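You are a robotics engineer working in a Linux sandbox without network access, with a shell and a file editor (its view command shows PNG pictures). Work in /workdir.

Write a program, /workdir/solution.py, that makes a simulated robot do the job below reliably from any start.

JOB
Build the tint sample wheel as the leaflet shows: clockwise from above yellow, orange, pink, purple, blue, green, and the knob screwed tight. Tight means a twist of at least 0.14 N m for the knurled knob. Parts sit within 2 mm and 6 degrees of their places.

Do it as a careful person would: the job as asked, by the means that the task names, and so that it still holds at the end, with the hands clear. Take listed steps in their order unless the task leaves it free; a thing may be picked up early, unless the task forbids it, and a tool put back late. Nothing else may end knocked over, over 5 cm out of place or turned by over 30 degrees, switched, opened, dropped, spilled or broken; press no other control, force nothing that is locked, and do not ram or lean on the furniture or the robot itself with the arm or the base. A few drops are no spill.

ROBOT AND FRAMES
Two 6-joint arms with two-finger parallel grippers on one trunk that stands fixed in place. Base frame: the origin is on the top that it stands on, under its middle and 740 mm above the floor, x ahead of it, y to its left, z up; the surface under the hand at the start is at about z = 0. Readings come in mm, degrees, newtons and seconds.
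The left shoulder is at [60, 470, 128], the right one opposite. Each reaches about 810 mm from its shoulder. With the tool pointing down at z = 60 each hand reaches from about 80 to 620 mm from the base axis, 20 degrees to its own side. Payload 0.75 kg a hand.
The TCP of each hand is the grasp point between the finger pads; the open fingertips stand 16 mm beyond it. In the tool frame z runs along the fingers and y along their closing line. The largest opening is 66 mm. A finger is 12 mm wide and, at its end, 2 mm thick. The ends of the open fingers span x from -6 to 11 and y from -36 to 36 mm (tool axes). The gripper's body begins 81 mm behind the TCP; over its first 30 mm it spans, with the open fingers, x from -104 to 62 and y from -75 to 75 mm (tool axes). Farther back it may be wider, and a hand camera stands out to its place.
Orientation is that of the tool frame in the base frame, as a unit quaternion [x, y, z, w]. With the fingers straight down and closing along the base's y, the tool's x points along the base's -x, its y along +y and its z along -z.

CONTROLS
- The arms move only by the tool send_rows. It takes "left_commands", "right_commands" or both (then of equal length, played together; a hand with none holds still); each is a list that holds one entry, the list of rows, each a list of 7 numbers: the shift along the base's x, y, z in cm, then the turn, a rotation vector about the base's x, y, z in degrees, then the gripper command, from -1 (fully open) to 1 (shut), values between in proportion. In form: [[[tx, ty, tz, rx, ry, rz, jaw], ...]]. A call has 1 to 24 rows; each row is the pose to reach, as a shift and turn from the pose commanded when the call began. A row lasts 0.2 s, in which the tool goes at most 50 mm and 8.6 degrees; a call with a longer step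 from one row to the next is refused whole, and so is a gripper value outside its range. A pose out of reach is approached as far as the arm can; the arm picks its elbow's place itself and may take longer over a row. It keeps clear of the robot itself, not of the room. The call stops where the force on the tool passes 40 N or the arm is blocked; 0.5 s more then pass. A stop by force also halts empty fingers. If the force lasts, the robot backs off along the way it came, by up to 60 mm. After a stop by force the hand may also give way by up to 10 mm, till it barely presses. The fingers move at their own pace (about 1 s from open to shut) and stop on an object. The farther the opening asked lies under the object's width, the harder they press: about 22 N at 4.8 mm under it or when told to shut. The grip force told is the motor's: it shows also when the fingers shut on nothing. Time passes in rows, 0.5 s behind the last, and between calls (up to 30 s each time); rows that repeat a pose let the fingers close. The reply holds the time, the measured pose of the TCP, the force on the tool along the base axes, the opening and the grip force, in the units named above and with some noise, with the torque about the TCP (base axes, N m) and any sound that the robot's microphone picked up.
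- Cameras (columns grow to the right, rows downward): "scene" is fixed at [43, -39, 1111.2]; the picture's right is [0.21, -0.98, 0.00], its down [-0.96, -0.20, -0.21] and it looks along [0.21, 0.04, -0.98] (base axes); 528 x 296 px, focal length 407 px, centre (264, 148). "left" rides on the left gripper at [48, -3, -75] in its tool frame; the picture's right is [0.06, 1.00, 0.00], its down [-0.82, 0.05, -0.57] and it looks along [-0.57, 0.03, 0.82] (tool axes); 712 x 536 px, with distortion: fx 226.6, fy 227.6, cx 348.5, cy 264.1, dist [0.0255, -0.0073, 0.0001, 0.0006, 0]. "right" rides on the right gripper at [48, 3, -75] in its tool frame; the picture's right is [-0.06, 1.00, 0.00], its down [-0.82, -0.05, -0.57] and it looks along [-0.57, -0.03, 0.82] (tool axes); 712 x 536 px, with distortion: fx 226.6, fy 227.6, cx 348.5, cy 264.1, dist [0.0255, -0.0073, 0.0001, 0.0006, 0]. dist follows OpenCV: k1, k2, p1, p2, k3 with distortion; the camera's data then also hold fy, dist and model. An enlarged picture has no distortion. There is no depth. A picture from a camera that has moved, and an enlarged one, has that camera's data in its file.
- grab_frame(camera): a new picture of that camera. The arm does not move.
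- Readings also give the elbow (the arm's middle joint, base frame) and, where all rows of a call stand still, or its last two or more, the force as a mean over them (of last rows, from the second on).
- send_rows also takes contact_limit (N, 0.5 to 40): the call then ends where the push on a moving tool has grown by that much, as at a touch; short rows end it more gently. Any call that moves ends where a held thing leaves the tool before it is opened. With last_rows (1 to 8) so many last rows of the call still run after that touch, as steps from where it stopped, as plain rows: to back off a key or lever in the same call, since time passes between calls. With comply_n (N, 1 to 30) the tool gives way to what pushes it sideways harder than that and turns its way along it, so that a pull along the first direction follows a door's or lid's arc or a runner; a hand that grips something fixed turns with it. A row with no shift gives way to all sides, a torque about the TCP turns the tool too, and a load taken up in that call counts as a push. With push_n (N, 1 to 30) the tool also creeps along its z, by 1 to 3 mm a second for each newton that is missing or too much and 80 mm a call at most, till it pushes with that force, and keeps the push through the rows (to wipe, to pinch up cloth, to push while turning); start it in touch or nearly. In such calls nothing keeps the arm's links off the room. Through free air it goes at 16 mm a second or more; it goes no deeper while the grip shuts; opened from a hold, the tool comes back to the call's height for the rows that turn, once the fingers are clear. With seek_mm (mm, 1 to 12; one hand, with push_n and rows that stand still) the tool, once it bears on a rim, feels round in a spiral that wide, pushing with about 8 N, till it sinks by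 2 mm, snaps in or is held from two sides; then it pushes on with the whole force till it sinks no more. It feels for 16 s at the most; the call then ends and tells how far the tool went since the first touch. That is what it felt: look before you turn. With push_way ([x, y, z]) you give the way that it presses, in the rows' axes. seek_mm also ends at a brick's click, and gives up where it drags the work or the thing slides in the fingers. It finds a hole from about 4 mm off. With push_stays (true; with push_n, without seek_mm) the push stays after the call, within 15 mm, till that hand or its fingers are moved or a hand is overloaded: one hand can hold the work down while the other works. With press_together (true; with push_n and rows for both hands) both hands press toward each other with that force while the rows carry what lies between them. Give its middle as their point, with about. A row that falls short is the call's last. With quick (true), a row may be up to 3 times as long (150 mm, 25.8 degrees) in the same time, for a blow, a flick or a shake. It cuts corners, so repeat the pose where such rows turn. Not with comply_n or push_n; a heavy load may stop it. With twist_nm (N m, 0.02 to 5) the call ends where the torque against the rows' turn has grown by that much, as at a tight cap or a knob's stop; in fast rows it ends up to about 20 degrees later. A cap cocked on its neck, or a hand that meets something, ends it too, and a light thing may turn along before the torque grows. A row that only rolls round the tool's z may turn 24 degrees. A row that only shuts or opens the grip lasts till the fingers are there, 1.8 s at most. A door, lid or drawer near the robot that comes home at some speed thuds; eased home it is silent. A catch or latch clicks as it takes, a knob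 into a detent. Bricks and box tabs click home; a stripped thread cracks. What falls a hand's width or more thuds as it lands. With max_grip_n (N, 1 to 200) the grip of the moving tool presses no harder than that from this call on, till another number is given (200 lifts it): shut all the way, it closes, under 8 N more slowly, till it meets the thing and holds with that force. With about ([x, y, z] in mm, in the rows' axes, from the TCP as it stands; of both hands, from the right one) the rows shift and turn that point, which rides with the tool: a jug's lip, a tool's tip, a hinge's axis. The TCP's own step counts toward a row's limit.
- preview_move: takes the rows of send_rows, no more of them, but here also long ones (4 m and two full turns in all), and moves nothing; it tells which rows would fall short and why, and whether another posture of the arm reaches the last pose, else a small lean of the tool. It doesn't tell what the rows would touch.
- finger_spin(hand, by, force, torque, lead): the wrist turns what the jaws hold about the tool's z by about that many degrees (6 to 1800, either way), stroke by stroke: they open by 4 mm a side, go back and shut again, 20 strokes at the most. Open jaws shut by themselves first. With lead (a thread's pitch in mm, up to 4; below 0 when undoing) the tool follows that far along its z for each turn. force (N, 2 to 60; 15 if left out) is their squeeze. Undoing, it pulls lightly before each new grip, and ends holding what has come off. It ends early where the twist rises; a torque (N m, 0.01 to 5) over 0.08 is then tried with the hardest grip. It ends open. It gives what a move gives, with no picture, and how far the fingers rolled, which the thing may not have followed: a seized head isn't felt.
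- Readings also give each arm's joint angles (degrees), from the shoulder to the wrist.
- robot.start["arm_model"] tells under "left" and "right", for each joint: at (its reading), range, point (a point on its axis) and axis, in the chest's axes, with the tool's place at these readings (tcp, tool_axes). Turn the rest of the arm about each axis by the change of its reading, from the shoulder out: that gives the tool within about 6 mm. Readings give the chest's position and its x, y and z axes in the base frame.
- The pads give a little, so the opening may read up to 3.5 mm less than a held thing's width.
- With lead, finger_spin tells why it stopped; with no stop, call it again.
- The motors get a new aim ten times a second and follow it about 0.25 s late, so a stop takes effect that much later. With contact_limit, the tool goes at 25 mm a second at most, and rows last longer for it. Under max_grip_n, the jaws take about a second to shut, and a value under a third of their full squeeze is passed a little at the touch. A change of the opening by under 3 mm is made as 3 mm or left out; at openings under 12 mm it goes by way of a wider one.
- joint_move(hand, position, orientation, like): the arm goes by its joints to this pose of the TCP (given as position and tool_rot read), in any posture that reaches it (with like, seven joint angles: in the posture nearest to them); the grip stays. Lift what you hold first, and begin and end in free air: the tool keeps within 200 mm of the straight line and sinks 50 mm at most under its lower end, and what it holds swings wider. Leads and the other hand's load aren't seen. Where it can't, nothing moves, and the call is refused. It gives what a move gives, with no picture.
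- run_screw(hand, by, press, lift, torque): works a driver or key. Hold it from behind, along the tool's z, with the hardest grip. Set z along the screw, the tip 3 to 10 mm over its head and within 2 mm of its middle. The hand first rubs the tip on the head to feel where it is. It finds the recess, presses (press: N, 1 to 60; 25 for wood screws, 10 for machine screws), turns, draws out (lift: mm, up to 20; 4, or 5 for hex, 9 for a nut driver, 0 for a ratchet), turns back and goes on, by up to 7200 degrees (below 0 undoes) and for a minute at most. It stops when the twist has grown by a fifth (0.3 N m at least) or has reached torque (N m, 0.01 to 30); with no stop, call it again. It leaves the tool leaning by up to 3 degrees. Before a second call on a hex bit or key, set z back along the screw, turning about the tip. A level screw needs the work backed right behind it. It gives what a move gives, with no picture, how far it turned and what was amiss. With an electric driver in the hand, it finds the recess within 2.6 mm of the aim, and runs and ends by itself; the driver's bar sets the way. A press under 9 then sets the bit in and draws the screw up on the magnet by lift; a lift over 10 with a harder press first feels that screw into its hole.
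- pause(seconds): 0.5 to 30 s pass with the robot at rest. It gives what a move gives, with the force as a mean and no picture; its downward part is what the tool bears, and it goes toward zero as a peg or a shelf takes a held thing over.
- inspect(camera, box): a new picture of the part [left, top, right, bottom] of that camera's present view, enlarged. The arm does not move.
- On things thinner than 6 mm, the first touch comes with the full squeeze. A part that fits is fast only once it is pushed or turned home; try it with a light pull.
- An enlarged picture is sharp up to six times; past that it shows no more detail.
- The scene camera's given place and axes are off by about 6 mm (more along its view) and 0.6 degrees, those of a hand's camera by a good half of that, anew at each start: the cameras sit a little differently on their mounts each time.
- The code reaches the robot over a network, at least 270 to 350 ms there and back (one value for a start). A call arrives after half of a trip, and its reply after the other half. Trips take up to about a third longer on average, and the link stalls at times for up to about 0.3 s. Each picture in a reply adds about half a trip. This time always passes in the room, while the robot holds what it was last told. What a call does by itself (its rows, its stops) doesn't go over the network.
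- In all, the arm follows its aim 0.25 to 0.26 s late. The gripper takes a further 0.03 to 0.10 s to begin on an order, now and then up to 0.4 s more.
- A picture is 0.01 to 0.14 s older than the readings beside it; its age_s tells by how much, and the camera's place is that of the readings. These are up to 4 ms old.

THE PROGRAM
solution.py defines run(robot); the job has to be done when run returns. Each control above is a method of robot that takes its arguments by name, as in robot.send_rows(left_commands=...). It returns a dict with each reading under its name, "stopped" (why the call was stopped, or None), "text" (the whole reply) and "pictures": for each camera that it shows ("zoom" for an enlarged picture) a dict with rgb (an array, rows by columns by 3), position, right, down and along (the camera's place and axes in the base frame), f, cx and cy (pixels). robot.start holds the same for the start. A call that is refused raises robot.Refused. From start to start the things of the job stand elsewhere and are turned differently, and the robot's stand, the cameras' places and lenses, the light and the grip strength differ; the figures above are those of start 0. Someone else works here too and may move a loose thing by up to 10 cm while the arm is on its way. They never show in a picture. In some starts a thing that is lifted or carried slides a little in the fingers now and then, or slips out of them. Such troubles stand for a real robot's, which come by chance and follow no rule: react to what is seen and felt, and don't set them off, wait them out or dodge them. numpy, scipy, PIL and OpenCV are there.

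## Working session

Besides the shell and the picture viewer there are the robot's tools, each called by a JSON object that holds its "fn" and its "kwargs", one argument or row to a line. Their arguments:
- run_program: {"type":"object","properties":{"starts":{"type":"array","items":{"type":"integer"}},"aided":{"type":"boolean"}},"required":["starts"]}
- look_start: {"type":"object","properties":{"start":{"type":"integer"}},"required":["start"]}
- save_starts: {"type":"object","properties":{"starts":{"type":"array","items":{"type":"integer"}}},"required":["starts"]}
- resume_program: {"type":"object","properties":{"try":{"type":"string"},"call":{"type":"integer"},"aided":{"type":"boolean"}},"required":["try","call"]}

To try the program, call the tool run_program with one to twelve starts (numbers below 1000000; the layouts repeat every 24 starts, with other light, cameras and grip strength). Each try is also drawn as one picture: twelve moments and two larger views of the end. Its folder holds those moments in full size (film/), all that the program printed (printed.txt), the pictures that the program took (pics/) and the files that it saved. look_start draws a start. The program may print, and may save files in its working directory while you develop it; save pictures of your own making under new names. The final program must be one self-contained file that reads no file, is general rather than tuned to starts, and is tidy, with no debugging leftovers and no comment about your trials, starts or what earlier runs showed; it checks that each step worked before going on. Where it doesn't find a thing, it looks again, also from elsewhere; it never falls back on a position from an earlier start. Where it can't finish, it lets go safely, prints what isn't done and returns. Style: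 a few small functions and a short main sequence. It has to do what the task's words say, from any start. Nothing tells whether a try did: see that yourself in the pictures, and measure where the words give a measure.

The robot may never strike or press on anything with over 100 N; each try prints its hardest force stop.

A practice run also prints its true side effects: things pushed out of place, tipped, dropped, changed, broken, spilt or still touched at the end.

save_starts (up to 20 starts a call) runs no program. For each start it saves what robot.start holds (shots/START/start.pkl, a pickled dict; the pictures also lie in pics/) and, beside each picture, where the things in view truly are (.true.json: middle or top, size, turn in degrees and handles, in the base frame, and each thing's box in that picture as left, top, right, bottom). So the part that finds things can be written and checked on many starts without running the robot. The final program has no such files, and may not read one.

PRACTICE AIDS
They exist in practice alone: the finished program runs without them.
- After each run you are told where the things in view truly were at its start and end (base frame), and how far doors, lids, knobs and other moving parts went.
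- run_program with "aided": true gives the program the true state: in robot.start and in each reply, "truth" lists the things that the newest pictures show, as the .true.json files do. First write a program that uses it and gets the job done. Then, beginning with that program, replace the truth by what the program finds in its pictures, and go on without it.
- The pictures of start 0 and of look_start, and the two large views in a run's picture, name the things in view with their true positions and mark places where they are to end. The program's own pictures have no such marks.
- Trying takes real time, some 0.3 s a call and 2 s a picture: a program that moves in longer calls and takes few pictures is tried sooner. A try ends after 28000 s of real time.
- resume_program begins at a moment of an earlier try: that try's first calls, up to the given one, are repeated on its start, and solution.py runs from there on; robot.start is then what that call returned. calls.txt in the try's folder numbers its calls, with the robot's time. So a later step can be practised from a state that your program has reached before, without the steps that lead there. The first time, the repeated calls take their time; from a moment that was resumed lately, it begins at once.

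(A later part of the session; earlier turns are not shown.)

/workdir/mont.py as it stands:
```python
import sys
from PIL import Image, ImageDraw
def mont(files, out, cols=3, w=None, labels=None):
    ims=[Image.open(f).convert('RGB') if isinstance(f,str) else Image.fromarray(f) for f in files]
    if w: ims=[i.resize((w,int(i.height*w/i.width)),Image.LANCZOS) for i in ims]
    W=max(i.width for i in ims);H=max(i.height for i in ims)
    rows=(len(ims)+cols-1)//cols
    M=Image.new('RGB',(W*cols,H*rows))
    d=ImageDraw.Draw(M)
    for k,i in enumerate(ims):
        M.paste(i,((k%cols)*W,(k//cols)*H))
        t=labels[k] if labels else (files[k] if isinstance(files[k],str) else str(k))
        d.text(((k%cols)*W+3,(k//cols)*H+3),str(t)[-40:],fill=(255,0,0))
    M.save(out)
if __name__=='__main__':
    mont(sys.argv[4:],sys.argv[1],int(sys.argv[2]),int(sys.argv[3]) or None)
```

{"fn": "run_program", "kwargs": {
  "starts": [42,43,44,45,46,47]
}}

```text
start 42: the program ran to its end; ended at 1173 s after 701 calls; force stops 0; side effects: none; picture: runs/051_start42/film.png
truly, at the start (base frame, mm): spacer sleeve middle [280.0, 110.0, 23.0], turned -80.0 degrees; lens wheel middle [275.0, 267.0, 24.0], turned 1.0 degrees; yellow sample lens middle [339.0, -325.0, 21.0], turned -90.0 degrees; orange sample lens middle [229.0, -197.0, 15.0], turned -61.0 degrees; pink sample lens middle [363.0, -424.0, 21.0], turned 96.0 degrees; purple sample lens middle [278.0, -449.0, 21.0], turned 72.0 degrees; blue sample lens middle [339.0, -247.0, 21.0], turned -90.0 degrees; green sample lens middle [211.0, -333.0, 9.0], turned 121.0 degrees; keeper disc middle [438.0, -193.0, 19.0], turned -22.0 degrees; nylon washer middle [429.0, -350.0, 22.0], turned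 -90.0 degrees; knurled knob middle [451.0, -461.0, 12.0], turned -140.0 degrees; right tint wheel parts board middle [359.0, -325.0, 12.0], turned -90.0 degrees; left tint wheel parts board middle [354.0, 220.0, 12.0], turned -80.0 degrees; red tape gun middle [273.0, 829.0, 29.0], turned 10.0 degrees
truly, at the end (base frame, mm): lens wheel middle [360.0, -46.0, 45.0], turned -32.0 degrees; yellow sample lens middle [424.0, -48.0, 45.0], turned -113.0 degrees; orange sample lens middle [390.0, -103.0, 45.0], turned -172.0 degrees; pink sample lens middle [326.0, -101.0, 45.0], turned 82.0 degrees; purple sample lens middle [296.0, -44.0, 45.0], turned 88.0 degrees; blue sample lens middle [330.0, 10.0, 45.0], turned -123.0 degrees; green sample lens middle [393.0, 9.0, 45.0], turned 38.0 degrees; keeper disc middle [360.0, -47.0, 62.0], turned -38.0 degrees; nylon washer middle [360.0, -46.0, 72.0], turned -51.0 degrees; knurled knob middle [360.0, -47.0, 83.0], turned 7.0 degrees; right tint wheel parts board middle [355.0, -326.0, 12.0], turned -90.0 degrees; left tint wheel parts board middle [353.0, 220.0, 12.0], turned -81.0 degrees

start 43: the program ran to its end; ended at 1361 s after 765 calls; force stops 0; side effects: none; picture: runs/051_start43/film.png
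truly, at the start (base frame, mm): spacer sleeve middle [197.0, 121.0, 11.0], turned -12.0 degrees; lens wheel middle [332.0, 289.0, 27.0], turned -83.0 degrees; yellow sample lens middle [293.0, -339.0, 21.0], turned -85.0 degrees; orange sample lens middle [196.0, -227.0, 21.0], turned -161.0 degrees; pink sample lens middle [298.0, -439.0, 21.0], turned 15.0 degrees; purple sample lens middle [166.0, -350.0, 9.0], turned 28.0 degrees; blue sample lens middle [452.0, -363.0, 16.0], turned 75.0 degrees; green sample lens middle [119.0, -250.0, 9.0], turned 2.0 degrees; keeper disc middle [377.0, -263.0, 20.0], turned -85.0 degrees; nylon washer middle [385.0, -355.0, 22.0], turned -85.0 degrees; knurled knob middle [399.0, -464.0, 12.0], turned -71.0 degrees; left tint wheel parts board middle [316.0, 269.0, 12.0], turned -83.0 degrees; right tint wheel parts board middle [313.0, -337.0, 12.0], turned -85.0 degrees; red tape gun middle [223.0, 829.0, 29.0], turned 10.0 degrees
truly, at the end (base frame, mm): lens wheel middle [310.0, -47.0, 45.0], turned -110.0 degrees; yellow sample lens middle [370.0, -70.0, 45.0], turned -134.0 degrees; orange sample lens middle [321.0, -111.0, 45.0], turned 159.0 degrees; pink sample lens middle [261.0, -88.0, 45.0], turned -6.0 degrees; purple sample lens middle [250.0, -25.0, 45.0], turned 149.0 degrees; blue sample lens middle [299.0, 15.0, 45.0], turned 78.0 degrees; green sample lens middle [359.0, -7.0, 45.0], turned -104.0 degrees; keeper disc middle [309.0, -48.0, 62.0], turned -26.0 degrees; nylon washer middle [310.0, -47.0, 72.0], turned -102.0 degrees; knurled knob middle [310.0, -47.0, 83.0], turned -33.0 degrees; right tint wheel parts board middle [312.0, -338.0, 12.0], turned -84.0 degrees; left tint wheel parts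 board middle [315.0, 270.0, 12.0], turned -83.0 degrees
orange lens: it is no longer where it was
keeper disc: stopped in row 9 (right hand): the held thing left the tool; the commanded pose is now the measured one

start 44: the program ran to its end; ended at 1316 s after 770 calls; force stops 0; side effects: none; picture: runs/051_start44/film.png
truly, at the start (base frame, mm): spacer sleeve middle [183.0, 131.0, 23.0], turned 120.0 degrees; lens wheel middle [289.0, 285.0, 23.0], turned 105.0 degrees; yellow sample lens middle [293.0, -323.0, 21.0], turned -89.0 degrees; orange sample lens middle [164.0, -189.0, 9.0], turned -1.0 degrees; pink sample lens middle [302.0, -424.0, 21.0], turned 76.0 degrees; purple sample lens middle [228.0, -444.0, 21.0], turned 48.0 degrees; blue sample lens middle [433.0, -350.0, 21.0], turned 102.0 degrees; green sample lens middle [196.0, -373.0, 21.0], turned 161.0 degrees; keeper disc middle [383.0, -254.0, 20.0], turned -89.0 degrees; nylon washer middle [384.0, -347.0, 22.0], turned -89.0 degrees; knurled knob middle [368.0, -427.0, 20.0], turned -128.0 degrees; wheel foot middle [309.0, -45.0, 45.0], turned -90.0 degrees; left tint wheel parts board middle [264.0, 188.0, 12.0], turned -80.0 degrees; tint wheel leaflet middle [561.0, -49.0, 133.0], turned -91.0 degrees; right tint wheel parts board middle [313.0, -323.0, 12.0], turned -89.0 degrees
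truly, at the end (base frame, mm): spacer sleeve middle [309.0, -50.0, 25.0], turned 115.0 degrees; lens wheel middle [309.0, -50.0, 45.0], turned 85.0 degrees; yellow sample lens middle [373.0, -56.0, 45.0], turned -117.0 degrees; orange sample lens middle [337.0, -108.0, 45.0], turned -41.0 degrees; pink sample lens middle [272.0, -102.0, 45.0], turned 59.0 degrees; purple sample lens middle [246.0, -43.0, 45.0], turned 120.0 degrees; blue sample lens middle [283.0, 8.0, 45.0], turned 65.0 degrees; green sample lens middle [346.0, 2.0, 45.0], turned 123.0 degrees; keeper disc middle [309.0, -50.0, 62.0], turned -119.0 degrees; nylon washer middle [310.0, -50.0, 72.0], turned -105.0 degrees; knurled knob middle [309.0, -50.0, 83.0], turned -155.0 degrees; right tint wheel parts board middle [312.0, -323.0, 12.0], turned -89.0 degrees; left tint wheel parts board middle [263.0, 190.0, 12.0], turned -80.0 degrees
green lens: it is no longer where it was

start 45: the program ran to its end; ended at 1111 s after 666 calls; force stops 0; side effects: none; picture: runs/051_start45/film.png
truly, at the start (base frame, mm): spacer sleeve middle [205.0, 140.0, 11.0], turned 26.0 degrees; lens wheel middle [439.0, 368.0, 22.0], turned 128.0 degrees; yellow sample lens middle [305.0, -344.0, 21.0], turned 83.0 degrees; orange sample lens middle [276.0, -416.0, 21.0], turned 144.0 degrees; pink sample lens middle [404.0, -442.0, 21.0], turned 161.0 degrees; purple sample lens middle [194.0, -221.0, 9.0], turned 105.0 degrees; blue sample lens middle [493.0, -357.0, 21.0], turned -169.0 degrees; green sample lens middle [180.0, -342.0, 9.0], turned -23.0 degrees; keeper disc middle [408.0, -224.0, 20.0], turned 171.0 degrees; nylon washer middle [440.0, -366.0, 22.0], turned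 -87.0 degrees; knurled knob middle [489.0, -421.0, 20.0], turned -27.0 degrees; right tint wheel parts board middle [369.0, -345.0, 12.0], turned -87.0 degrees; left tint wheel parts board middle [373.0, 267.0, 12.0], turned -96.0 degrees; wheel foot middle [359.0, -45.0, 45.0], turned -90.0 degrees; red tape gun middle [273.0, 829.0, 29.0], turned 10.0 degrees
truly, at the end (base frame, mm): lens wheel middle [358.0, -45.0, 45.0], turned 89.0 degrees; yellow sample lens middle [422.0, -47.0, 45.0], turned 50.0 degrees; orange sample lens middle [389.0, -102.0, 45.0], turned 156.0 degrees; pink sample lens middle [324.0, -100.0, 45.0], turned 143.0 degrees; purple sample lens middle [294.0, -44.0, 45.0], turned 60.0 degrees; blue sample lens middle [327.0, 11.0, 45.0], turned -137.0 degrees; green sample lens middle [391.0, 9.0, 45.0], turned 68.0 degrees; keeper disc middle [357.0, -45.0, 62.0], turned -177.0 degrees; knurled knob middle [357.0, -45.0, 83.0], turned -17.0 degrees; right tint wheel parts board middle [369.0, -345.0, 12.0], turned -87.0 degrees; left tint wheel parts board middle [373.0, 267.0, 12.0], turned -96.0 degrees

start 46: the program ran to its end; ended at 1288 s after 787 calls; force stops 0; side effects: none; picture: runs/051_start46/film.png
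truly, at the start (base frame, mm): spacer sleeve middle [186.0, 183.0, 23.0], turned 75.0 degrees; lens wheel middle [308.0, 242.0, 27.0], turned -85.0 degrees; yellow sample lens middle [297.0, -333.0, 21.0], turned -88.0 degrees; orange sample lens middle [148.0, -268.0, 9.0], turned -131.0 degrees; pink sample lens middle [307.0, -422.0, 21.0], turned 178.0 degrees; purple sample lens middle [142.0, -350.0, 9.0], turned 87.0 degrees; blue sample lens middle [294.0, -255.0, 21.0], turned -88.0 degrees; green sample lens middle [151.0, -194.0, 9.0], turned -162.0 degrees; keeper disc middle [384.0, -262.0, 20.0], turned -88.0 degrees; nylon washer middle [387.0, -355.0, 22.0], turned -88.0 degrees; knurled knob middle [411.0, -415.0, 20.0], turned 52.0 degrees; wheel foot middle [309.0, -45.0, 45.0], turned -90.0 degrees; right tint wheel parts board middle [317.0, -332.0, 12.0], turned -88.0 degrees; left tint wheel parts board middle [291.0, 223.0, 12.0], turned -85.0 degrees; tint wheel leaflet middle [580.0, -74.0, 133.0], turned -90.0 degrees
truly, at the end (base frame, mm): spacer sleeve middle [308.0, -47.0, 25.0], turned 123.0 degrees; lens wheel middle [308.0, -47.0, 45.0], turned -94.0 degrees; yellow sample lens middle [371.0, -52.0, 45.0], turned -121.0 degrees; orange sample lens middle [335.0, -105.0, 45.0], turned 143.0 degrees; pink sample lens middle [272.0, -101.0, 45.0], turned 167.0 degrees; purple sample lens middle [244.0, -42.0, 45.0], turned 169.0 degrees; blue sample lens middle [280.0, 10.0, 45.0], turned -71.0 degrees; green sample lens middle [344.0, 5.0, 45.0], turned -130.0 degrees; keeper disc middle [308.0, -47.0, 62.0], turned -40.0 degrees; nylon washer middle [308.0, -48.0, 72.0], turned -115.0 degrees; knurled knob middle [308.0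, -47.0, 83.0], turned 81.0 degrees; right tint wheel parts board middle [316.0, -332.0, 12.0], turned -88.0 degrees; left tint wheel parts board middle [291.0, 224.0, 12.0], turned -85.0 degrees
spacer sleeve: it is no longer where it was

start 47: the program ran to its end; ended at 1247 s after 737 calls; force stops 0; side effects: none; picture: runs/051_start47/film.png
truly, at the start (base frame, mm): spacer sleeve middle [171.0, 126.0, 11.0], turned 49.0 degrees; lens wheel middle [342.0, 151.0, 28.0], turned 77.0 degrees; yellow sample lens middle [292.0, -393.0, 21.0], turned -159.0 degrees; orange sample lens middle [218.0, -219.0, 15.0], turned -13.0 degrees; pink sample lens middle [498.0, -380.0, 15.0], turned -15.0 degrees; purple sample lens middle [221.0, -401.0, 15.0], turned -17.0 degrees; blue sample lens middle [312.0, -191.0, 17.0], turned 17.0 degrees; green sample lens middle [203.0, -299.0, 9.0], turned 41.0 degrees; keeper disc middle [449.0, -191.0, 18.0], turned -43.0 degrees; nylon washer middle [429.0, -350.0, 22.0], turned -90.0 degrees; knurled knob middle [395.0, -459.0, 12.0], turned 112.0 degrees; right tint wheel parts board middle [359.0, -325.0, 12.0], turned -90.0 degrees; left tint wheel parts board middle [361.0, 189.0, 12.0], turned -81.0 degrees
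truly, at the end (base frame, mm): lens wheel middle [360.0, -50.0, 45.0], turned 67.0 degrees; yellow sample lens middle [418.0, -75.0, 45.0], turned 158.0 degrees; orange sample lens middle [367.0, -113.0, 45.0], turned -127.0 degrees; pink sample lens middle [309.0, -88.0, 45.0], turned 9.0 degrees; purple sample lens middle [301.0, -24.0, 45.0], turned -144.0 degrees; blue sample lens middle [352.0, 14.0, 45.0], turned -36.0 degrees; green sample lens middle [411.0, -12.0, 45.0], turned -43.0 degrees; keeper disc middle [360.0, -49.0, 62.0], turned -80.0 degrees; nylon washer middle [360.0, -49.0, 72.0], turned -109.0 degrees; knurled knob middle [360.0, -49.0, 83.0], turned 125.0 degrees; right tint wheel parts board middle [359.0, -325.0, 12.0], turned -90.0 degrees; left tint wheel parts board middle [361.0, 189.0, 12.0], turned -81.0 degrees
```

```bash
cd /workdir && md5sum solution.py /tmp/clean_v4.py && python3 - <<'E'
import glob
from PIL import Image
from mont import mont
import numpy as np
ds=sorted(glob.glob('runs/051_start*'))
mont([np.array(Image.open(sorted(glob.glob(d+'/film/*.png'))[-1]).convert('RGB')) for d in ds],'/tmp/m.png',3,528,labels=ds)
E
```

```text
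d47499693760b3f5988fb52e097844b7  solution.py
d47499693760b3f5988fb52e097844b7  /tmp/clean_v4.py
```

View /tmp/m.png

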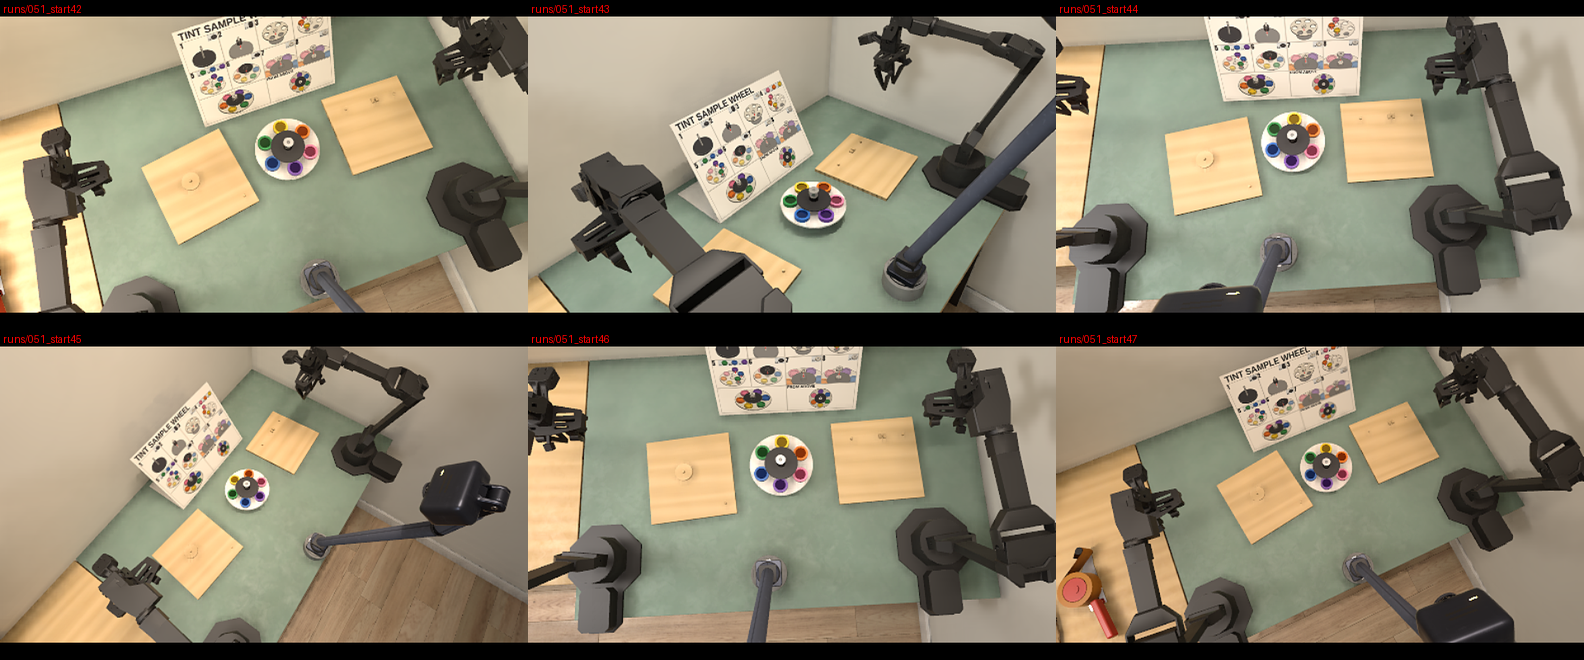

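{"fn": "run_program", "kwargs": {
  "starts": [72,73,74,75,76,77]
}}

```text
start 72: the program ran to its end; ended at 1244 s after 783 calls; force stops 0; side effects: none; picture: runs/052_start72/film.png
truly, at the start (base frame, mm): spacer sleeve middle [212.0, 130.0, 11.0], turned -64.0 degrees; lens wheel middle [389.0, 275.0, 27.0], turned -87.0 degrees; yellow sample lens middle [319.0, -337.0, 21.0], turned 28.0 degrees; orange sample lens middle [247.0, -226.0, 21.0], turned -56.0 degrees; pink sample lens middle [339.0, -403.0, 21.0], turned -90.0 degrees; purple sample lens middle [215.0, -446.0, 11.0], turned 19.0 degrees; blue sample lens middle [339.0, -247.0, 21.0], turned -90.0 degrees; green sample lens middle [202.0, -327.0, 9.0], turned 89.0 degrees; keeper disc middle [429.0, -257.0, 20.0], turned -90.0 degrees; nylon washer middle [429.0, -350.0, 22.0], turned -90.0 degrees; knurled knob middle [460.0, -393.0, 20.0], turned -22.0 degrees; left tint wheel parts board middle [372.0, 256.0, 12.0], turned -87.0 degrees; right tint wheel parts board middle [359.0, -325.0, 12.0], turned -90.0 degrees; red tape gun middle [273.0, 829.0, 29.0], turned 10.0 degrees
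truly, at the end (base frame, mm): lens wheel middle [360.0, -46.0, 45.0], turned -107.0 degrees; yellow sample lens middle [421.0, -64.0, 45.0], turned 35.0 degrees; orange sample lens middle [375.0, -109.0, 45.0], turned -80.0 degrees; pink sample lens middle [313.0, -90.0, 45.0], turned -84.0 degrees; purple sample lens middle [298.0, -28.0, 45.0], turned 152.0 degrees; blue sample lens middle [345.0, 16.0, 45.0], turned -111.0 degrees; green sample lens middle [406.0, -2.0, 45.0], turned 6.0 degrees; keeper disc middle [360.0, -46.0, 62.0], turned -89.0 degrees; nylon washer middle [359.0, -46.0, 72.0], turned -96.0 degrees; knurled knob middle [360.0, -46.0, 83.0], turned 24.0 degrees; right tint wheel parts board middle [357.0, -325.0, 12.0], turned -90.0 degrees; left tint wheel parts board middle [370.0, 256.0, 12.0], turned -87.0 degrees
yellow lens: it is no longer where it was

start 73: the program ran to its end; ended at 1226 s after 757 calls; force stops 0; side effects: none; picture: runs/052_start73/film.png
truly, at the start (base frame, mm): spacer sleeve middle [163.0, 205.0, 11.0], turned 86.0 degrees; lens wheel middle [365.0, 322.0, 21.0], turned -59.0 degrees; yellow sample lens middle [317.0, -347.0, 21.0], turned 63.0 degrees; orange sample lens middle [125.0, -313.0, 9.0], turned -149.0 degrees; pink sample lens middle [278.0, -459.0, 17.0], turned -16.0 degrees; purple sample lens middle [214.0, -374.0, 21.0], turned 132.0 degrees; blue sample lens middle [267.0, -227.0, 21.0], turned 11.0 degrees; green sample lens middle [170.0, -240.0, 15.0], turned 109.0 degrees; keeper disc middle [372.0, -194.0, 19.0], turned -180.0 degrees; nylon washer middle [379.0, -350.0, 22.0], turned -90.0 degrees; knurled knob middle [430.0, -431.0, 20.0], turned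 -138.0 degrees; right tint wheel parts board middle [309.0, -325.0, 12.0], turned -90.0 degrees; left tint wheel parts board middle [329.0, 210.0, 12.0], turned -95.0 degrees; tint wheel leaflet middle [579.0, -45.0, 133.0], turned -90.0 degrees; red tape gun middle [223.0, 829.0, 29.0], turned 10.0 degrees; wheel foot middle [309.0, -45.0, 45.0], turned -90.0 degrees
truly, at the end (base frame, mm): lens wheel middle [311.0, -45.0, 45.0], turned -92.0 degrees; yellow sample lens middle [375.0, -47.0, 45.0], turned 48.0 degrees; orange sample lens middle [340.0, -101.0, 45.0], turned 130.0 degrees; pink sample lens middle [276.0, -99.0, 45.0], turned 127.0 degrees; purple sample lens middle [247.0, -43.0, 45.0], turned -166.0 degrees; blue sample lens middle [281.0, 12.0, 45.0], turned -18.0 degrees; green sample lens middle [345.0, 9.0, 45.0], turned -12.0 degrees; keeper disc middle [311.0, -45.0, 62.0], turned 149.0 degrees; nylon washer middle [311.0, -45.0, 72.0], turned -116.0 degrees; knurled knob middle [311.0, -45.0, 83.0], turned 14.0 degrees; right tint wheel parts board middle [309.0, -325.0, 12.0], turned -90.0 degrees; left tint wheel parts board middle [329.0, 210.0, 12.0], turned -95.0 degrees

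start 74: the program ran to its end; ended at 1280 s after 721 calls; force stops 0; side effects: none; picture: runs/052_start74/film.png
truly, at the start (base frame, mm): spacer sleeve middle [167.0, 176.0, 12.0], turned -102.0 degrees; lens wheel middle [344.0, 216.0, 27.0], turned -98.0 degrees; yellow sample lens middle [289.0, -325.0, 21.0], turned -90.0 degrees; orange sample lens middle [217.0, -247.0, 21.0], turned -90.0 degrees; pink sample lens middle [326.0, -395.0, 21.0], turned -116.0 degrees; purple sample lens middle [201.0, -379.0, 21.0], turned 134.0 degrees; blue sample lens middle [289.0, -247.0, 21.0], turned -90.0 degrees; green sample lens middle [135.0, -304.0, 9.0], turned -68.0 degrees; keeper disc middle [379.0, -257.0, 20.0], turned -90.0 degrees; nylon washer middle [379.0, -350.0, 22.0], turned -90.0 degrees; knurled knob middle [395.0, -448.0, 20.0], turned 127.0 degrees; right tint wheel parts board middle [309.0, -325.0, 12.0], turned -90.0 degrees; left tint wheel parts board middle [324.0, 200.0, 12.0], turned -98.0 degrees; tint wheel leaflet middle [579.0, -45.0, 133.0], turned -90.0 degrees
truly, at the end (base frame, mm): lens wheel middle [310.0, -48.0, 45.0], turned -108.0 degrees; yellow sample lens middle [370.0, -68.0, 45.0], turned -111.0 degrees; orange sample lens middle [323.0, -111.0, 45.0], turned -88.0 degrees; pink sample lens middle [262.0, -91.0, 45.0], turned -127.0 degrees; purple sample lens middle [248.0, -28.0, 45.0], turned -166.0 degrees; blue sample lens middle [296.0, 14.0, 45.0], turned -42.0 degrees; green sample lens middle [357.0, -5.0, 45.0], turned -24.0 degrees; keeper disc middle [310.0, -47.0, 62.0], turned -57.0 degrees; knurled knob middle [310.0, -48.0, 83.0], turned 142.0 degrees; right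 tint wheel parts board middle [308.0, -326.0, 12.0], turned -90.0 degrees; left tint wheel parts board middle [323.0, 201.0, 12.0], turned -98.0 degrees
blue lens: it is no longer where it was

start 75: the program ran to its end; ended at 1336 s after 749 calls; force stops 0; side effects: none; picture: runs/052_start75/film.png
truly, at the start (base frame, mm): spacer sleeve middle [125.0, 107.0, 11.0], turned 23.0 degrees; lens wheel middle [312.0, 198.0, 27.0], turned -103.0 degrees; yellow sample lens middle [280.0, -339.0, 21.0], turned -36.0 degrees; orange sample lens middle [201.0, -433.0, 21.0], turned 158.0 degrees; pink sample lens middle [289.0, -403.0, 21.0], turned -90.0 degrees; purple sample lens middle [187.0, -341.0, 21.0], turned -44.0 degrees; blue sample lens middle [266.0, -192.0, 17.0], turned 29.0 degrees; green sample lens middle [128.0, -264.0, 9.0], turned 139.0 degrees; keeper disc middle [401.0, -209.0, 20.0], turned -33.0 degrees; nylon washer middle [379.0, -350.0, 22.0], turned -90.0 degrees; knurled knob middle [383.0, -465.0, 14.0], turned -2.0 degrees; right tint wheel parts board middle [309.0, -325.0, 12.0], turned -90.0 degrees; left tint wheel parts board middle [290.0, 185.0, 12.0], turned -103.0 degrees; red tape gun middle [223.0, 829.0, 29.0], turned 10.0 degrees
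truly, at the end (base frame, mm): lens wheel middle [308.0, -47.0, 45.0], turned -106.0 degrees; yellow sample lens middle [370.0, -64.0, 45.0], turned -92.0 degrees; orange sample lens middle [324.0, -109.0, 45.0], turned 138.0 degrees; pink sample lens middle [262.0, -91.0, 45.0], turned -88.0 degrees; purple sample lens middle [246.0, -29.0, 45.0], turned -12.0 degrees; blue sample lens middle [292.0, 16.0, 45.0], turned -10.0 degrees; green sample lens middle [354.0, -3.0, 45.0], turned 147.0 degrees; keeper disc middle [308.0, -47.0, 62.0], turned 27.0 degrees; knurled knob middle [308.0, -47.0, 83.0], turned 176.0 degrees; right tint wheel parts board middle [308.0, -327.0, 12.0], turned -90.0 degrees; left tint wheel parts board middle [290.0, 186.0, 12.0], turned -103.0 degrees

start 76: the program ran to its end; ended at 1211 s after 767 calls; force stops 0; side effects: none; picture: runs/052_start76/film.png
truly, at the start (base frame, mm): spacer sleeve middle [138.0, 168.0, 11.0], turned 86.0 degrees; lens wheel middle [335.0, 350.0, 21.0], turned 0.0 degrees; yellow sample lens middle [242.0, -349.0, 21.0], turned -118.0 degrees; orange sample lens middle [138.0, -301.0, 9.0], turned -22.0 degrees; pink sample lens middle [292.0, -445.0, 21.0], turned 79.0 degrees; purple sample lens middle [227.0, -270.0, 21.0], turned 13.0 degrees; blue sample lens middle [294.0, -251.0, 21.0], turned -90.0 degrees; green sample lens middle [126.0, -220.0, 9.0], turned -106.0 degrees; keeper disc middle [384.0, -261.0, 20.0], turned -90.0 degrees; nylon washer middle [384.0, -354.0, 22.0], turned -90.0 degrees; knurled knob middle [315.0, -387.0, 20.0], turned 169.0 degrees; right tint wheel parts board middle [314.0, -329.0, 12.0], turned -90.0 degrees; left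 tint wheel parts board middle [313.0, 230.0, 12.0], turned -84.0 degrees; red tape gun middle [223.0, 829.0, 29.0], turned 10.0 degrees; wheel foot middle [309.0, -45.0, 45.0], turned -90.0 degrees
truly, at the end (base frame, mm): lens wheel middle [307.0, -39.0, 45.0], turned -39.0 degrees; yellow sample lens middle [370.0, -49.0, 45.0], turned -156.0 degrees; orange sample lens middle [330.0, -99.0, 45.0], turned -123.0 degrees; pink sample lens middle [267.0, -89.0, 45.0], turned 85.0 degrees; purple sample lens middle [244.0, -29.0, 45.0], turned 22.0 degrees; blue sample lens middle [283.0, 20.0, 45.0], turned -94.0 degrees; green sample lens middle [346.0, 11.0, 45.0], turned -161.0 degrees; keeper disc middle [307.0, -39.0, 62.0], turned -22.0 degrees; nylon washer middle [307.0, -39.0, 72.0], turned -121.0 degrees; knurled knob middle [307.0, -38.0, 83.0], turned 149.0 degrees; right tint wheel parts board middle [313.0, -330.0, 12.0], turned -90.0 degrees; left tint wheel parts board middle [313.0, 230.0, 12.0], turned -84.0 degrees

start 77: the program ran to its end; ended at 1137 s after 708 calls; force stops 0; side effects: none; picture: runs/052_start77/film.png
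truly, at the start (base frame, mm): spacer sleeve middle [222.0, 186.0, 12.0], turned 89.0 degrees; lens wheel middle [401.0, 237.0, 27.0], turned -90.0 degrees; yellow sample lens middle [339.0, -325.0, 21.0], turned -90.0 degrees; orange sample lens middle [244.0, -188.0, 15.0], turned 176.0 degrees; pink sample lens middle [454.0, -467.0, 14.0], turned -111.0 degrees; purple sample lens middle [188.0, -425.0, 9.0], turned -26.0 degrees; blue sample lens middle [333.0, -207.0, 21.0], turned 52.0 degrees; green sample lens middle [206.0, -300.0, 9.0], turned -169.0 degrees; keeper disc middle [429.0, -257.0, 20.0], turned -90.0 degrees; nylon washer middle [429.0, -350.0, 22.0], turned -90.0 degrees; knurled knob middle [402.0, -395.0, 20.0], turned 48.0 degrees; left tint wheel parts board middle [383.0, 219.0, 12.0], turned -90.0 degrees; right tint wheel parts board middle [359.0, -325.0, 12.0], turned -90.0 degrees; red tape gun middle [273.0, 829.0, 29.0], turned 10.0 degrees; wheel foot middle [359.0, -45.0, 45.0], turned -90.0 degrees
truly, at the end (base frame, mm): lens wheel middle [359.0, -45.0, 45.0], turned -105.0 degrees; yellow sample lens middle [421.0, -61.0, 45.0], turned -124.0 degrees; orange sample lens middle [375.0, -107.0, 45.0], turned 138.0 degrees; pink sample lens middle [313.0, -90.0, 45.0], turned -112.0 degrees; purple sample lens middle [297.0, -28.0, 45.0], turned 104.0 degrees; blue sample lens middle [342.0, 17.0, 45.0], turned 51.0 degrees; green sample lens middle [404.0, 1.0, 45.0], turned 106.0 degrees; keeper disc middle [359.0, -45.0, 62.0], turned -70.0 degrees; nylon washer middle [359.0, -45.0, 72.0], turned -108.0 degrees; knurled knob middle [359.0, -45.0, 83.0], turned 17.0 degrees; right tint wheel parts board middle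 [358.0, -326.0, 12.0], turned -90.0 degrees; left tint wheel parts board middle [381.0, 220.0, 12.0], turned -90.0 degrees
```

```bash
cd /workdir && python3 - <<'E'
import glob
from PIL import Image
from mont import mont
import numpy as np
ds=sorted(glob.glob('runs/052_start*'))
mont([np.array(Image.open(sorted(glob.glob(d+'/film/*.png'))[-1]).convert('RGB')) for d in ds],'/tmp/m.png',3,528,labels=ds)
E
```

```text
(no output)
```

View /tmp/m.png

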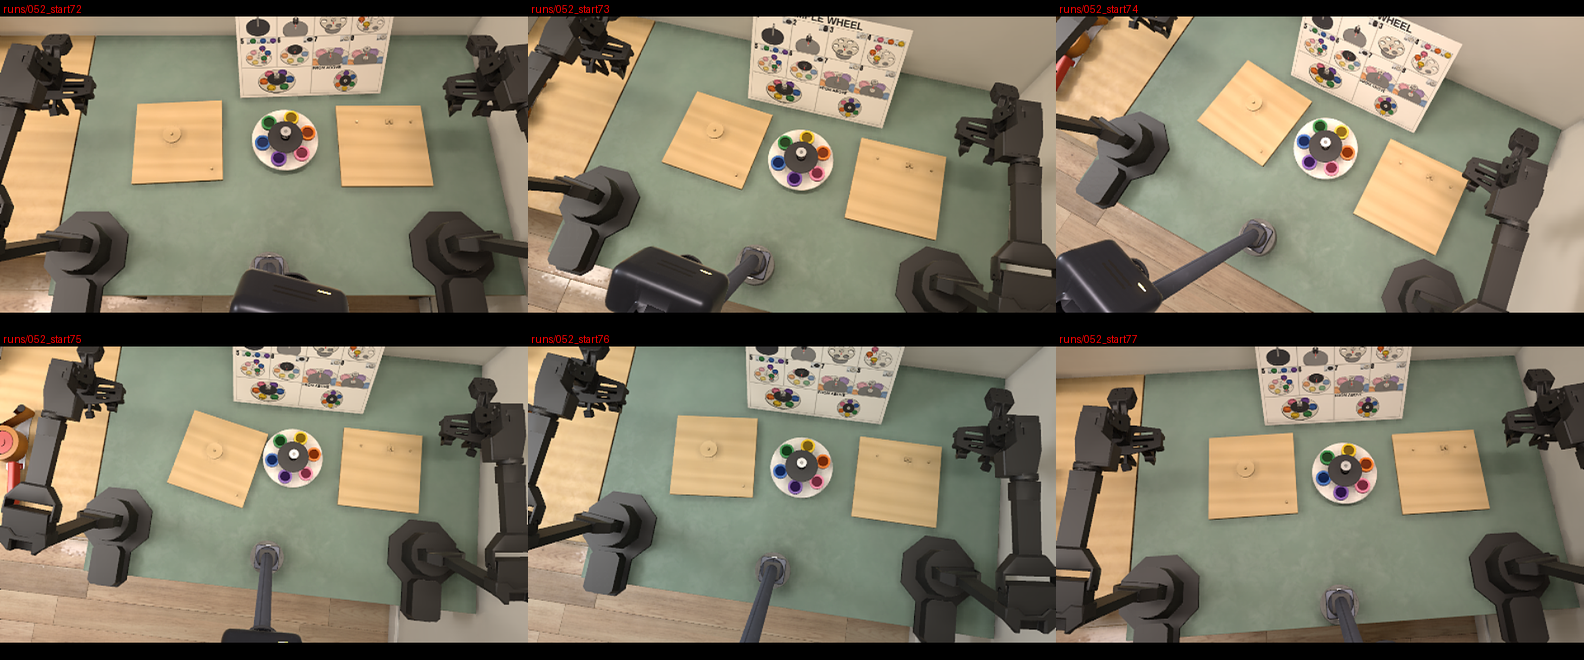

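{"fn": "run_program", "kwargs": {
  "starts": [78,79,80,81,82,83]
}}

```text
start 78: the program ran to its end; ended at 1238 s after 697 calls; force stops 0; side effects: none; picture: runs/053_start78/film.png
truly, at the start (base frame, mm): spacer sleeve middle [230.0, 103.0, 12.0], turned -87.0 degrees; lens wheel middle [387.0, 332.0, 21.0], turned 52.0 degrees; yellow sample lens middle [354.0, -368.0, 21.0], turned -141.0 degrees; orange sample lens middle [192.0, -210.0, 9.0], turned -120.0 degrees; pink sample lens middle [308.0, -460.0, 16.0], turned -82.0 degrees; purple sample lens middle [199.0, -447.0, 9.0], turned -150.0 degrees; blue sample lens middle [407.0, -462.0, 15.0], turned 129.0 degrees; green sample lens middle [211.0, -305.0, 9.0], turned 81.0 degrees; keeper disc middle [429.0, -257.0, 20.0], turned -90.0 degrees; nylon washer middle [429.0, -350.0, 22.0], turned -90.0 degrees; knurled knob middle [473.0, -360.0, 20.0], turned -9.0 degrees; right tint wheel parts board middle [359.0, -325.0, 12.0], turned -90.0 degrees; left tint wheel parts board middle [382.0, 215.0, 12.0], turned -90.0 degrees; red tape gun middle [273.0, 829.0, 29.0], turned 10.0 degrees; wheel foot middle [359.0, -45.0, 45.0], turned -90.0 degrees
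truly, at the end (base frame, mm): lens wheel middle [358.0, -45.0, 45.0], turned 17.0 degrees; yellow sample lens middle [420.0, -60.0, 45.0], turned -169.0 degrees; orange sample lens middle [377.0, -107.0, 45.0], turned -164.0 degrees; pink sample lens middle [315.0, -92.0, 45.0], turned 54.0 degrees; purple sample lens middle [296.0, -31.0, 45.0], turned -24.0 degrees; blue sample lens middle [340.0, 16.0, 45.0], turned -97.0 degrees; green sample lens middle [402.0, 1.0, 45.0], turned 142.0 degrees; keeper disc middle [358.0, -45.0, 62.0], turned -110.0 degrees; nylon washer middle [359.0, -46.0, 72.0], turned -110.0 degrees; knurled knob middle [359.0, -45.0, 83.0], turned -52.0 degrees; right tint wheel parts board middle [358.0, -326.0, 12.0], turned -90.0 degrees; left tint wheel parts board middle [382.0, 215.0, 12.0], turned -90.0 degrees

start 79: the program ran to its end; ended at 1175 s after 710 calls; force stops 0; side effects: none; picture: runs/053_start79/film.png
truly, at the start (base frame, mm): spacer sleeve middle [152.0, 168.0, 12.0], turned 89.0 degrees; lens wheel middle [316.0, 372.0, 21.0], turned 56.0 degrees; yellow sample lens middle [295.0, -394.0, 21.0], turned -71.0 degrees; orange sample lens middle [118.0, -250.0, 9.0], turned 127.0 degrees; pink sample lens middle [439.0, -431.0, 15.0], turned -172.0 degrees; purple sample lens middle [158.0, -358.0, 9.0], turned 164.0 degrees; blue sample lens middle [290.0, -232.0, 21.0], turned -89.0 degrees; green sample lens middle [222.0, -228.0, 21.0], turned 114.0 degrees; keeper disc middle [393.0, -190.0, 20.0], turned 139.0 degrees; nylon washer middle [382.0, -334.0, 22.0], turned -89.0 degrees; knurled knob middle [421.0, -308.0, 20.0], turned -13.0 degrees; left tint wheel parts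 board middle [304.0, 254.0, 12.0], turned -88.0 degrees; right tint wheel parts board middle [311.0, -310.0, 12.0], turned -89.0 degrees; red tape gun middle [223.0, 829.0, 29.0], turned 10.0 degrees; wheel foot middle [309.0, -45.0, 45.0], turned -90.0 degrees
truly, at the end (base frame, mm): lens wheel middle [305.0, -33.0, 45.0], turned -13.0 degrees; yellow sample lens middle [366.0, -15.0, 45.0], turned -76.0 degrees; orange sample lens middle [351.0, -76.0, 45.0], turned 106.0 degrees; pink sample lens middle [290.0, -94.0, 45.0], turned -109.0 degrees; purple sample lens middle [243.0, -51.0, 45.0], turned -133.0 degrees; blue sample lens middle [258.0, 11.0, 45.0], turned -139.0 degrees; green sample lens middle [320.0, 29.0, 45.0], turned 17.0 degrees; keeper disc middle [304.0, -33.0, 62.0], turned 102.0 degrees; nylon washer middle [305.0, -32.0, 72.0], turned -50.0 degrees; knurled knob middle [305.0, -32.0, 83.0], turned 36.0 degrees; right tint wheel parts board middle [311.0, -310.0, 12.0], turned -89.0 degrees; left tint wheel parts board middle [304.0, 254.0, 12.0], turned -88.0 degrees

start 80: the program ran to its end; ended at 1168 s after 659 calls; force stops 0; side effects: none; picture: runs/053_start80/film.png
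truly, at the start (base frame, mm): spacer sleeve middle [248.0, 264.0, 23.0], turned 53.0 degrees; lens wheel middle [381.0, 280.0, 27.0], turned -101.0 degrees; yellow sample lens middle [299.0, -316.0, 21.0], turned 12.0 degrees; orange sample lens middle [267.0, -247.0, 21.0], turned -90.0 degrees; pink sample lens middle [378.0, -343.0, 21.0], turned 79.0 degrees; purple sample lens middle [186.0, -279.0, 9.0], turned 108.0 degrees; blue sample lens middle [346.0, -192.0, 17.0], turned 178.0 degrees; green sample lens middle [170.0, -349.0, 9.0], turned -32.0 degrees; keeper disc middle [429.0, -257.0, 20.0], turned -90.0 degrees; nylon washer middle [429.0, -350.0, 22.0], turned -90.0 degrees; knurled knob middle [475.0, -426.0, 20.0], turned -167.0 degrees; left tint wheel parts board middle [360.0, 266.0, 12.0], turned -101.0 degrees; right tint wheel parts board middle [359.0, -325.0, 12.0], turned -90.0 degrees; red tape gun middle [273.0, 829.0, 29.0], turned 10.0 degrees
truly, at the end (base frame, mm): lens wheel middle [357.0, -47.0, 45.0], turned -149.0 degrees; yellow sample lens middle [421.0, -47.0, 45.0], turned -40.0 degrees; orange sample lens middle [390.0, -102.0, 45.0], turned -81.0 degrees; pink sample lens middle [325.0, -104.0, 45.0], turned 111.0 degrees; purple sample lens middle [292.0, -48.0, 45.0], turned 59.0 degrees; blue sample lens middle [324.0, 7.0, 45.0], turned 150.0 degrees; green sample lens middle [388.0, 9.0, 45.0], turned 84.0 degrees; keeper disc middle [357.0, -47.0, 62.0], turned -92.0 degrees; nylon washer middle [357.0, -47.0, 72.0], turned -115.0 degrees; knurled knob middle [357.0, -47.0, 83.0], turned -164.0 degrees; right tint wheel parts board middle [358.0, -326.0, 12.0], turned -90.0 degrees; left tint wheel parts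 board middle [359.0, 267.0, 12.0], turned -101.0 degrees

start 81: the program ran to its end; ended at 1099 s after 670 calls; force stops 0; side effects: none; picture: runs/053_start81/film.png
truly, at the start (base frame, mm): spacer sleeve middle [243.0, 159.0, 23.0], turned 47.0 degrees; lens wheel middle [409.0, 333.0, 23.0], turned 141.0 degrees; yellow sample lens middle [330.0, -320.0, 21.0], turned -85.0 degrees; orange sample lens middle [244.0, -296.0, 21.0], turned -179.0 degrees; pink sample lens middle [371.0, -401.0, 21.0], turned -173.0 degrees; purple sample lens middle [233.0, -446.0, 16.0], turned -97.0 degrees; blue sample lens middle [323.0, -242.0, 21.0], turned -85.0 degrees; green sample lens middle [168.0, -287.0, 9.0], turned -148.0 degrees; keeper disc middle [413.0, -244.0, 20.0], turned -85.0 degrees; nylon washer middle [422.0, -336.0, 22.0], turned -85.0 degrees; knurled knob middle [483.0, -403.0, 20.0], turned -70.0 degrees; wheel foot middle [359.0, -45.0, 45.0], turned -90.0 degrees; right tint wheel parts board middle [350.0, -318.0, 12.0], turned -85.0 degrees; left tint wheel parts board middle [351.0, 225.0, 12.0], turned -76.0 degrees; tint wheel leaflet middle [629.0, -45.0, 133.0], turned -90.0 degrees
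truly, at the end (base frame, mm): spacer sleeve middle [353.0, -42.0, 25.0], turned -44.0 degrees; lens wheel middle [353.0, -42.0, 45.0], turned 85.0 degrees; yellow sample lens middle [416.0, -48.0, 45.0], turned -76.0 degrees; orange sample lens middle [380.0, -100.0, 45.0], turned -125.0 degrees; pink sample lens middle [316.0, -95.0, 45.0], turned -95.0 degrees; purple sample lens middle [289.0, -37.0, 45.0], turned 0.0 degrees; blue sample lens middle [326.0, 16.0, 45.0], turned -113.0 degrees; green sample lens middle [389.0, 10.0, 45.0], turned 135.0 degrees; keeper disc middle [353.0, -42.0, 62.0], turned -42.0 degrees; nylon washer middle [353.0, -42.0, 72.0], turned -111.0 degrees; knurled knob middle [353.0, -42.0, 83.0], turned -55.0 degrees; right tint wheel parts board middle [349.0, -318.0, 12.0], turned -84.0 degrees; left tint wheel parts board middle [351.0, 225.0, 12.0], turned -76.0 degrees

start 82: the program ran to its end; ended at 1222 s after 713 calls; force stops 0; side effects: none; picture: runs/053_start82/film.png
truly, at the start (base frame, mm): spacer sleeve middle [242.0, 261.0, 23.0], turned -76.0 degrees; lens wheel middle [408.0, 169.0, 23.0], turned 99.0 degrees; yellow sample lens middle [339.0, -325.0, 21.0], turned -90.0 degrees; orange sample lens middle [201.0, -205.0, 9.0], turned 102.0 degrees; pink sample lens middle [346.0, -448.0, 21.0], turned 87.0 degrees; purple sample lens middle [185.0, -315.0, 9.0], turned -126.0 degrees; blue sample lens middle [305.0, -220.0, 21.0], turned 176.0 degrees; green sample lens middle [278.0, -431.0, 21.0], turned 140.0 degrees; keeper disc middle [429.0, -257.0, 20.0], turned -90.0 degrees; nylon washer middle [429.0, -350.0, 22.0], turned -90.0 degrees; knurled knob middle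 [368.0, -395.0, 20.0], turned -115.0 degrees; left tint wheel parts board middle [358.0, 246.0, 12.0], turned -84.0 degrees; right tint wheel parts board middle [359.0, -325.0, 12.0], turned -90.0 degrees; red tape gun middle [273.0, 829.0, 29.0], turned 10.0 degrees
truly, at the end (base frame, mm): lens wheel middle [356.0, -46.0, 45.0], turned 84.0 degrees; yellow sample lens middle [420.0, -54.0, 45.0], turned -115.0 degrees; orange sample lens middle [382.0, -106.0, 45.0], turned 118.0 degrees; pink sample lens middle [318.0, -98.0, 45.0], turned 88.0 degrees; purple sample lens middle [293.0, -39.0, 45.0], turned 175.0 degrees; blue sample lens middle [330.0, 12.0, 45.0], turned 146.0 degrees; green sample lens middle [393.0, 5.0, 45.0], turned 106.0 degrees; keeper disc middle [356.0, -46.0, 62.0], turned -66.0 degrees; nylon washer middle [356.0, -46.0, 72.0], turned -58.0 degrees; knurled knob middle [356.0, -46.0, 83.0], turned -134.0 degrees; right tint wheel parts board middle [359.0, -326.0, 12.0], turned -90.0 degrees; left tint wheel parts board middle [358.0, 246.0, 12.0], turned -84.0 degrees
purple lens: it is no longer where it was

start 83: the program ran to its end; ended at 2718 s after 1652 calls; force stops 0; side effects: none; picture: runs/053_start83/film.png
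truly, at the start (base frame, mm): spacer sleeve middle [185.0, 193.0, 16.0], turned -80.0 degrees; lens wheel middle [339.0, 251.0, 27.0], turned -85.0 degrees; yellow sample lens middle [443.0, -353.0, 17.0], turned 175.0 degrees; orange sample lens middle [151.0, -332.0, 9.0], turned 29.0 degrees; pink sample lens middle [326.0, -437.0, 21.0], turned 176.0 degrees; purple sample lens middle [231.0, -459.0, 16.0], turned -132.0 degrees; blue sample lens middle [276.0, -360.0, 21.0], turned -57.0 degrees; green sample lens middle [196.0, -215.0, 21.0], turned 77.0 degrees; keeper disc middle [379.0, -257.0, 20.0], turned -90.0 degrees; nylon washer middle [379.0, -350.0, 22.0], turned -90.0 degrees; knurled knob middle [428.0, -443.0, 20.0], turned 176.0 degrees; wheel foot middle [309.0, -45.0, 45.0], turned -90.0 degrees; left tint wheel parts board middle [322.0, 232.0, 12.0], turned -85.0 degrees; tint wheel leaflet middle [576.0, -51.0, 133.0], turned -90.0 degrees; right tint wheel parts board middle [309.0, -325.0, 12.0], turned -90.0 degrees
truly, at the end (base frame, mm): spacer sleeve middle [310.0, -73.0, 25.0], turned 11.0 degrees; lens wheel middle [310.0, -73.0, 45.0], turned -117.0 degrees; yellow sample lens middle [208.0, -206.0, 21.0], turned -128.0 degrees; orange sample lens middle [313.0, -137.0, 45.0], turned 3.0 degrees; pink sample lens middle [256.0, -107.0, 45.0], turned 127.0 degrees; purple sample lens middle [253.0, -43.0, 44.0], turned -3.0 degrees; blue sample lens middle [307.0, -10.0, 44.0], turned -114.0 degrees; green sample lens middle [363.0, -39.0, 45.0], turned -5.0 degrees; keeper disc middle [157.0, -137.0, 12.0], turned -73.0 degrees; nylon washer middle [171.0, -159.0, 3.0], turned -84.0 degrees; knurled knob middle [148.0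, -71.0, 11.0], turned -142.0 degrees; right tint wheel parts board middle [309.0, -325.0, 12.0], turned -90.0 degrees; wheel foot middle [310.0, -73.0, 45.0], turned -116.0 degrees; left tint wheel parts board middle [321.0, 234.0, 12.0], turned -85.0 degrees; tint wheel leaflet middle [576.0, -51.0, 133.0], turned -90.0 degrees
orange lens: it is no longer where it was
A part has left its place under the knob.
yellow lens: it does not go in
yellow lens: it does not go in
yellow lens: it does not go in
yellow lens: it does not go in
yellow lens: it was not found
yellow lens: it does not go in
yellow lens: it was not found
yellow lens: it does not go in
Stopped: the yellow lens could not be fitted. Not fitted: yellow lens, keeper disc, nylon washer, knurled knob.
```

```bash
cd /workdir && md5sum solution.py && python3 - <<'E'
import glob,json,re
from mont import mont
fs=sorted(glob.glob('runs/053_start83/pics/*_zoom.png'),key=lambda f:int(re.findall(r'(\d+)_zoom',f)[0]))
print(len(fs),[re.findall(r'(\d+)_zoom',f)[0] for f in fs])
mont(fs[70:126],'/tmp/m1.png',8,200,labels=[re.findall(r'(\d+)_zoom',f)[0] for f in fs[70:126]])
mont(fs[126:182],'/tmp/m2.png',8,200,labels=[re.findall(r'(\d+)_zoom',f)[0] for f in fs[126:182]])
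E
```

```text
d47499693760b3f5988fb52e097844b7  solution.py
251 ['007', '011', '013', '016', '018', '021', '023', '026', '029', '031', '034', '036', '038', '042', '045', '048', '050', '053', '056', '058', '061', '063', '065', '070', '074', '076', '081', '090', '104', '105', '122', '123', '128', '135', '148', '149', '163', '164', '170', '176', '188', '189', '201', '202', '207', '216', '224', '230', '236', '242', '245', '247', '252', '259', '273', '274', '285', '286', '290', '297', '312', '313', '324', '325', '331', '338', '353', '354', '367', '368', '373', '380', '392', '393', '405', '406', '410', '416', '430', '431', '446', '447', '450', '451', '455', '456', '458', '459', '461', '462', '464', '465', '468', '469', '472', '478', '488', '489', '505', '506', '510', '516', '530', '531', '545', '546', '550', '557', '571', '572', '584', '585', '590', '599', '612', '623', '636', '645', '655', '731', '804', '831', '836', '837', '839', '840', '844', '854', '865', '881', '890', '902', '911', '927', '936', '946', '955', '960', '964', '974', '978', '996', '1001', '1009', '1013', '1029', '1034', '1042', '1047', '1066', '1069', '1074', '1078', '1081', '1083', '1086', '1092', '1103', '1104', '1113', '1114', '1126', '1127', '1137', '1138', '1156', '1175', '1179', '1185', '1198', '1199', '1213', '1214', '1225', '1226', '1239', '1240', '1252', '1269', '1273', '1279', '1292', '1293', '1303', '1304', '1317', '1318', '1330', '1331', '1342', '1360', '1366', '1373', '1388', '1389', '1400', '1401', '1415', '1416', '1426', '1427', '1442', '1461', '1465', '1468', '1471', '1474', '1476', '1480', '1482', '1484', '1486', '1488', '1493', '1499', '1504', '1510', '1524', '1525', '1535', '1536', '1549', '1550', '1561', '1562', '1577', '1597', '1601', '1605', '1609', '1612', '1614', '1618', '1621', '1623',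 '1625', '1627', '1629', '1633', '1638', '1642', '1649', '1661', '1662', '1673', '1674', '1686', '1687', '1699', '1700', '1711']
```

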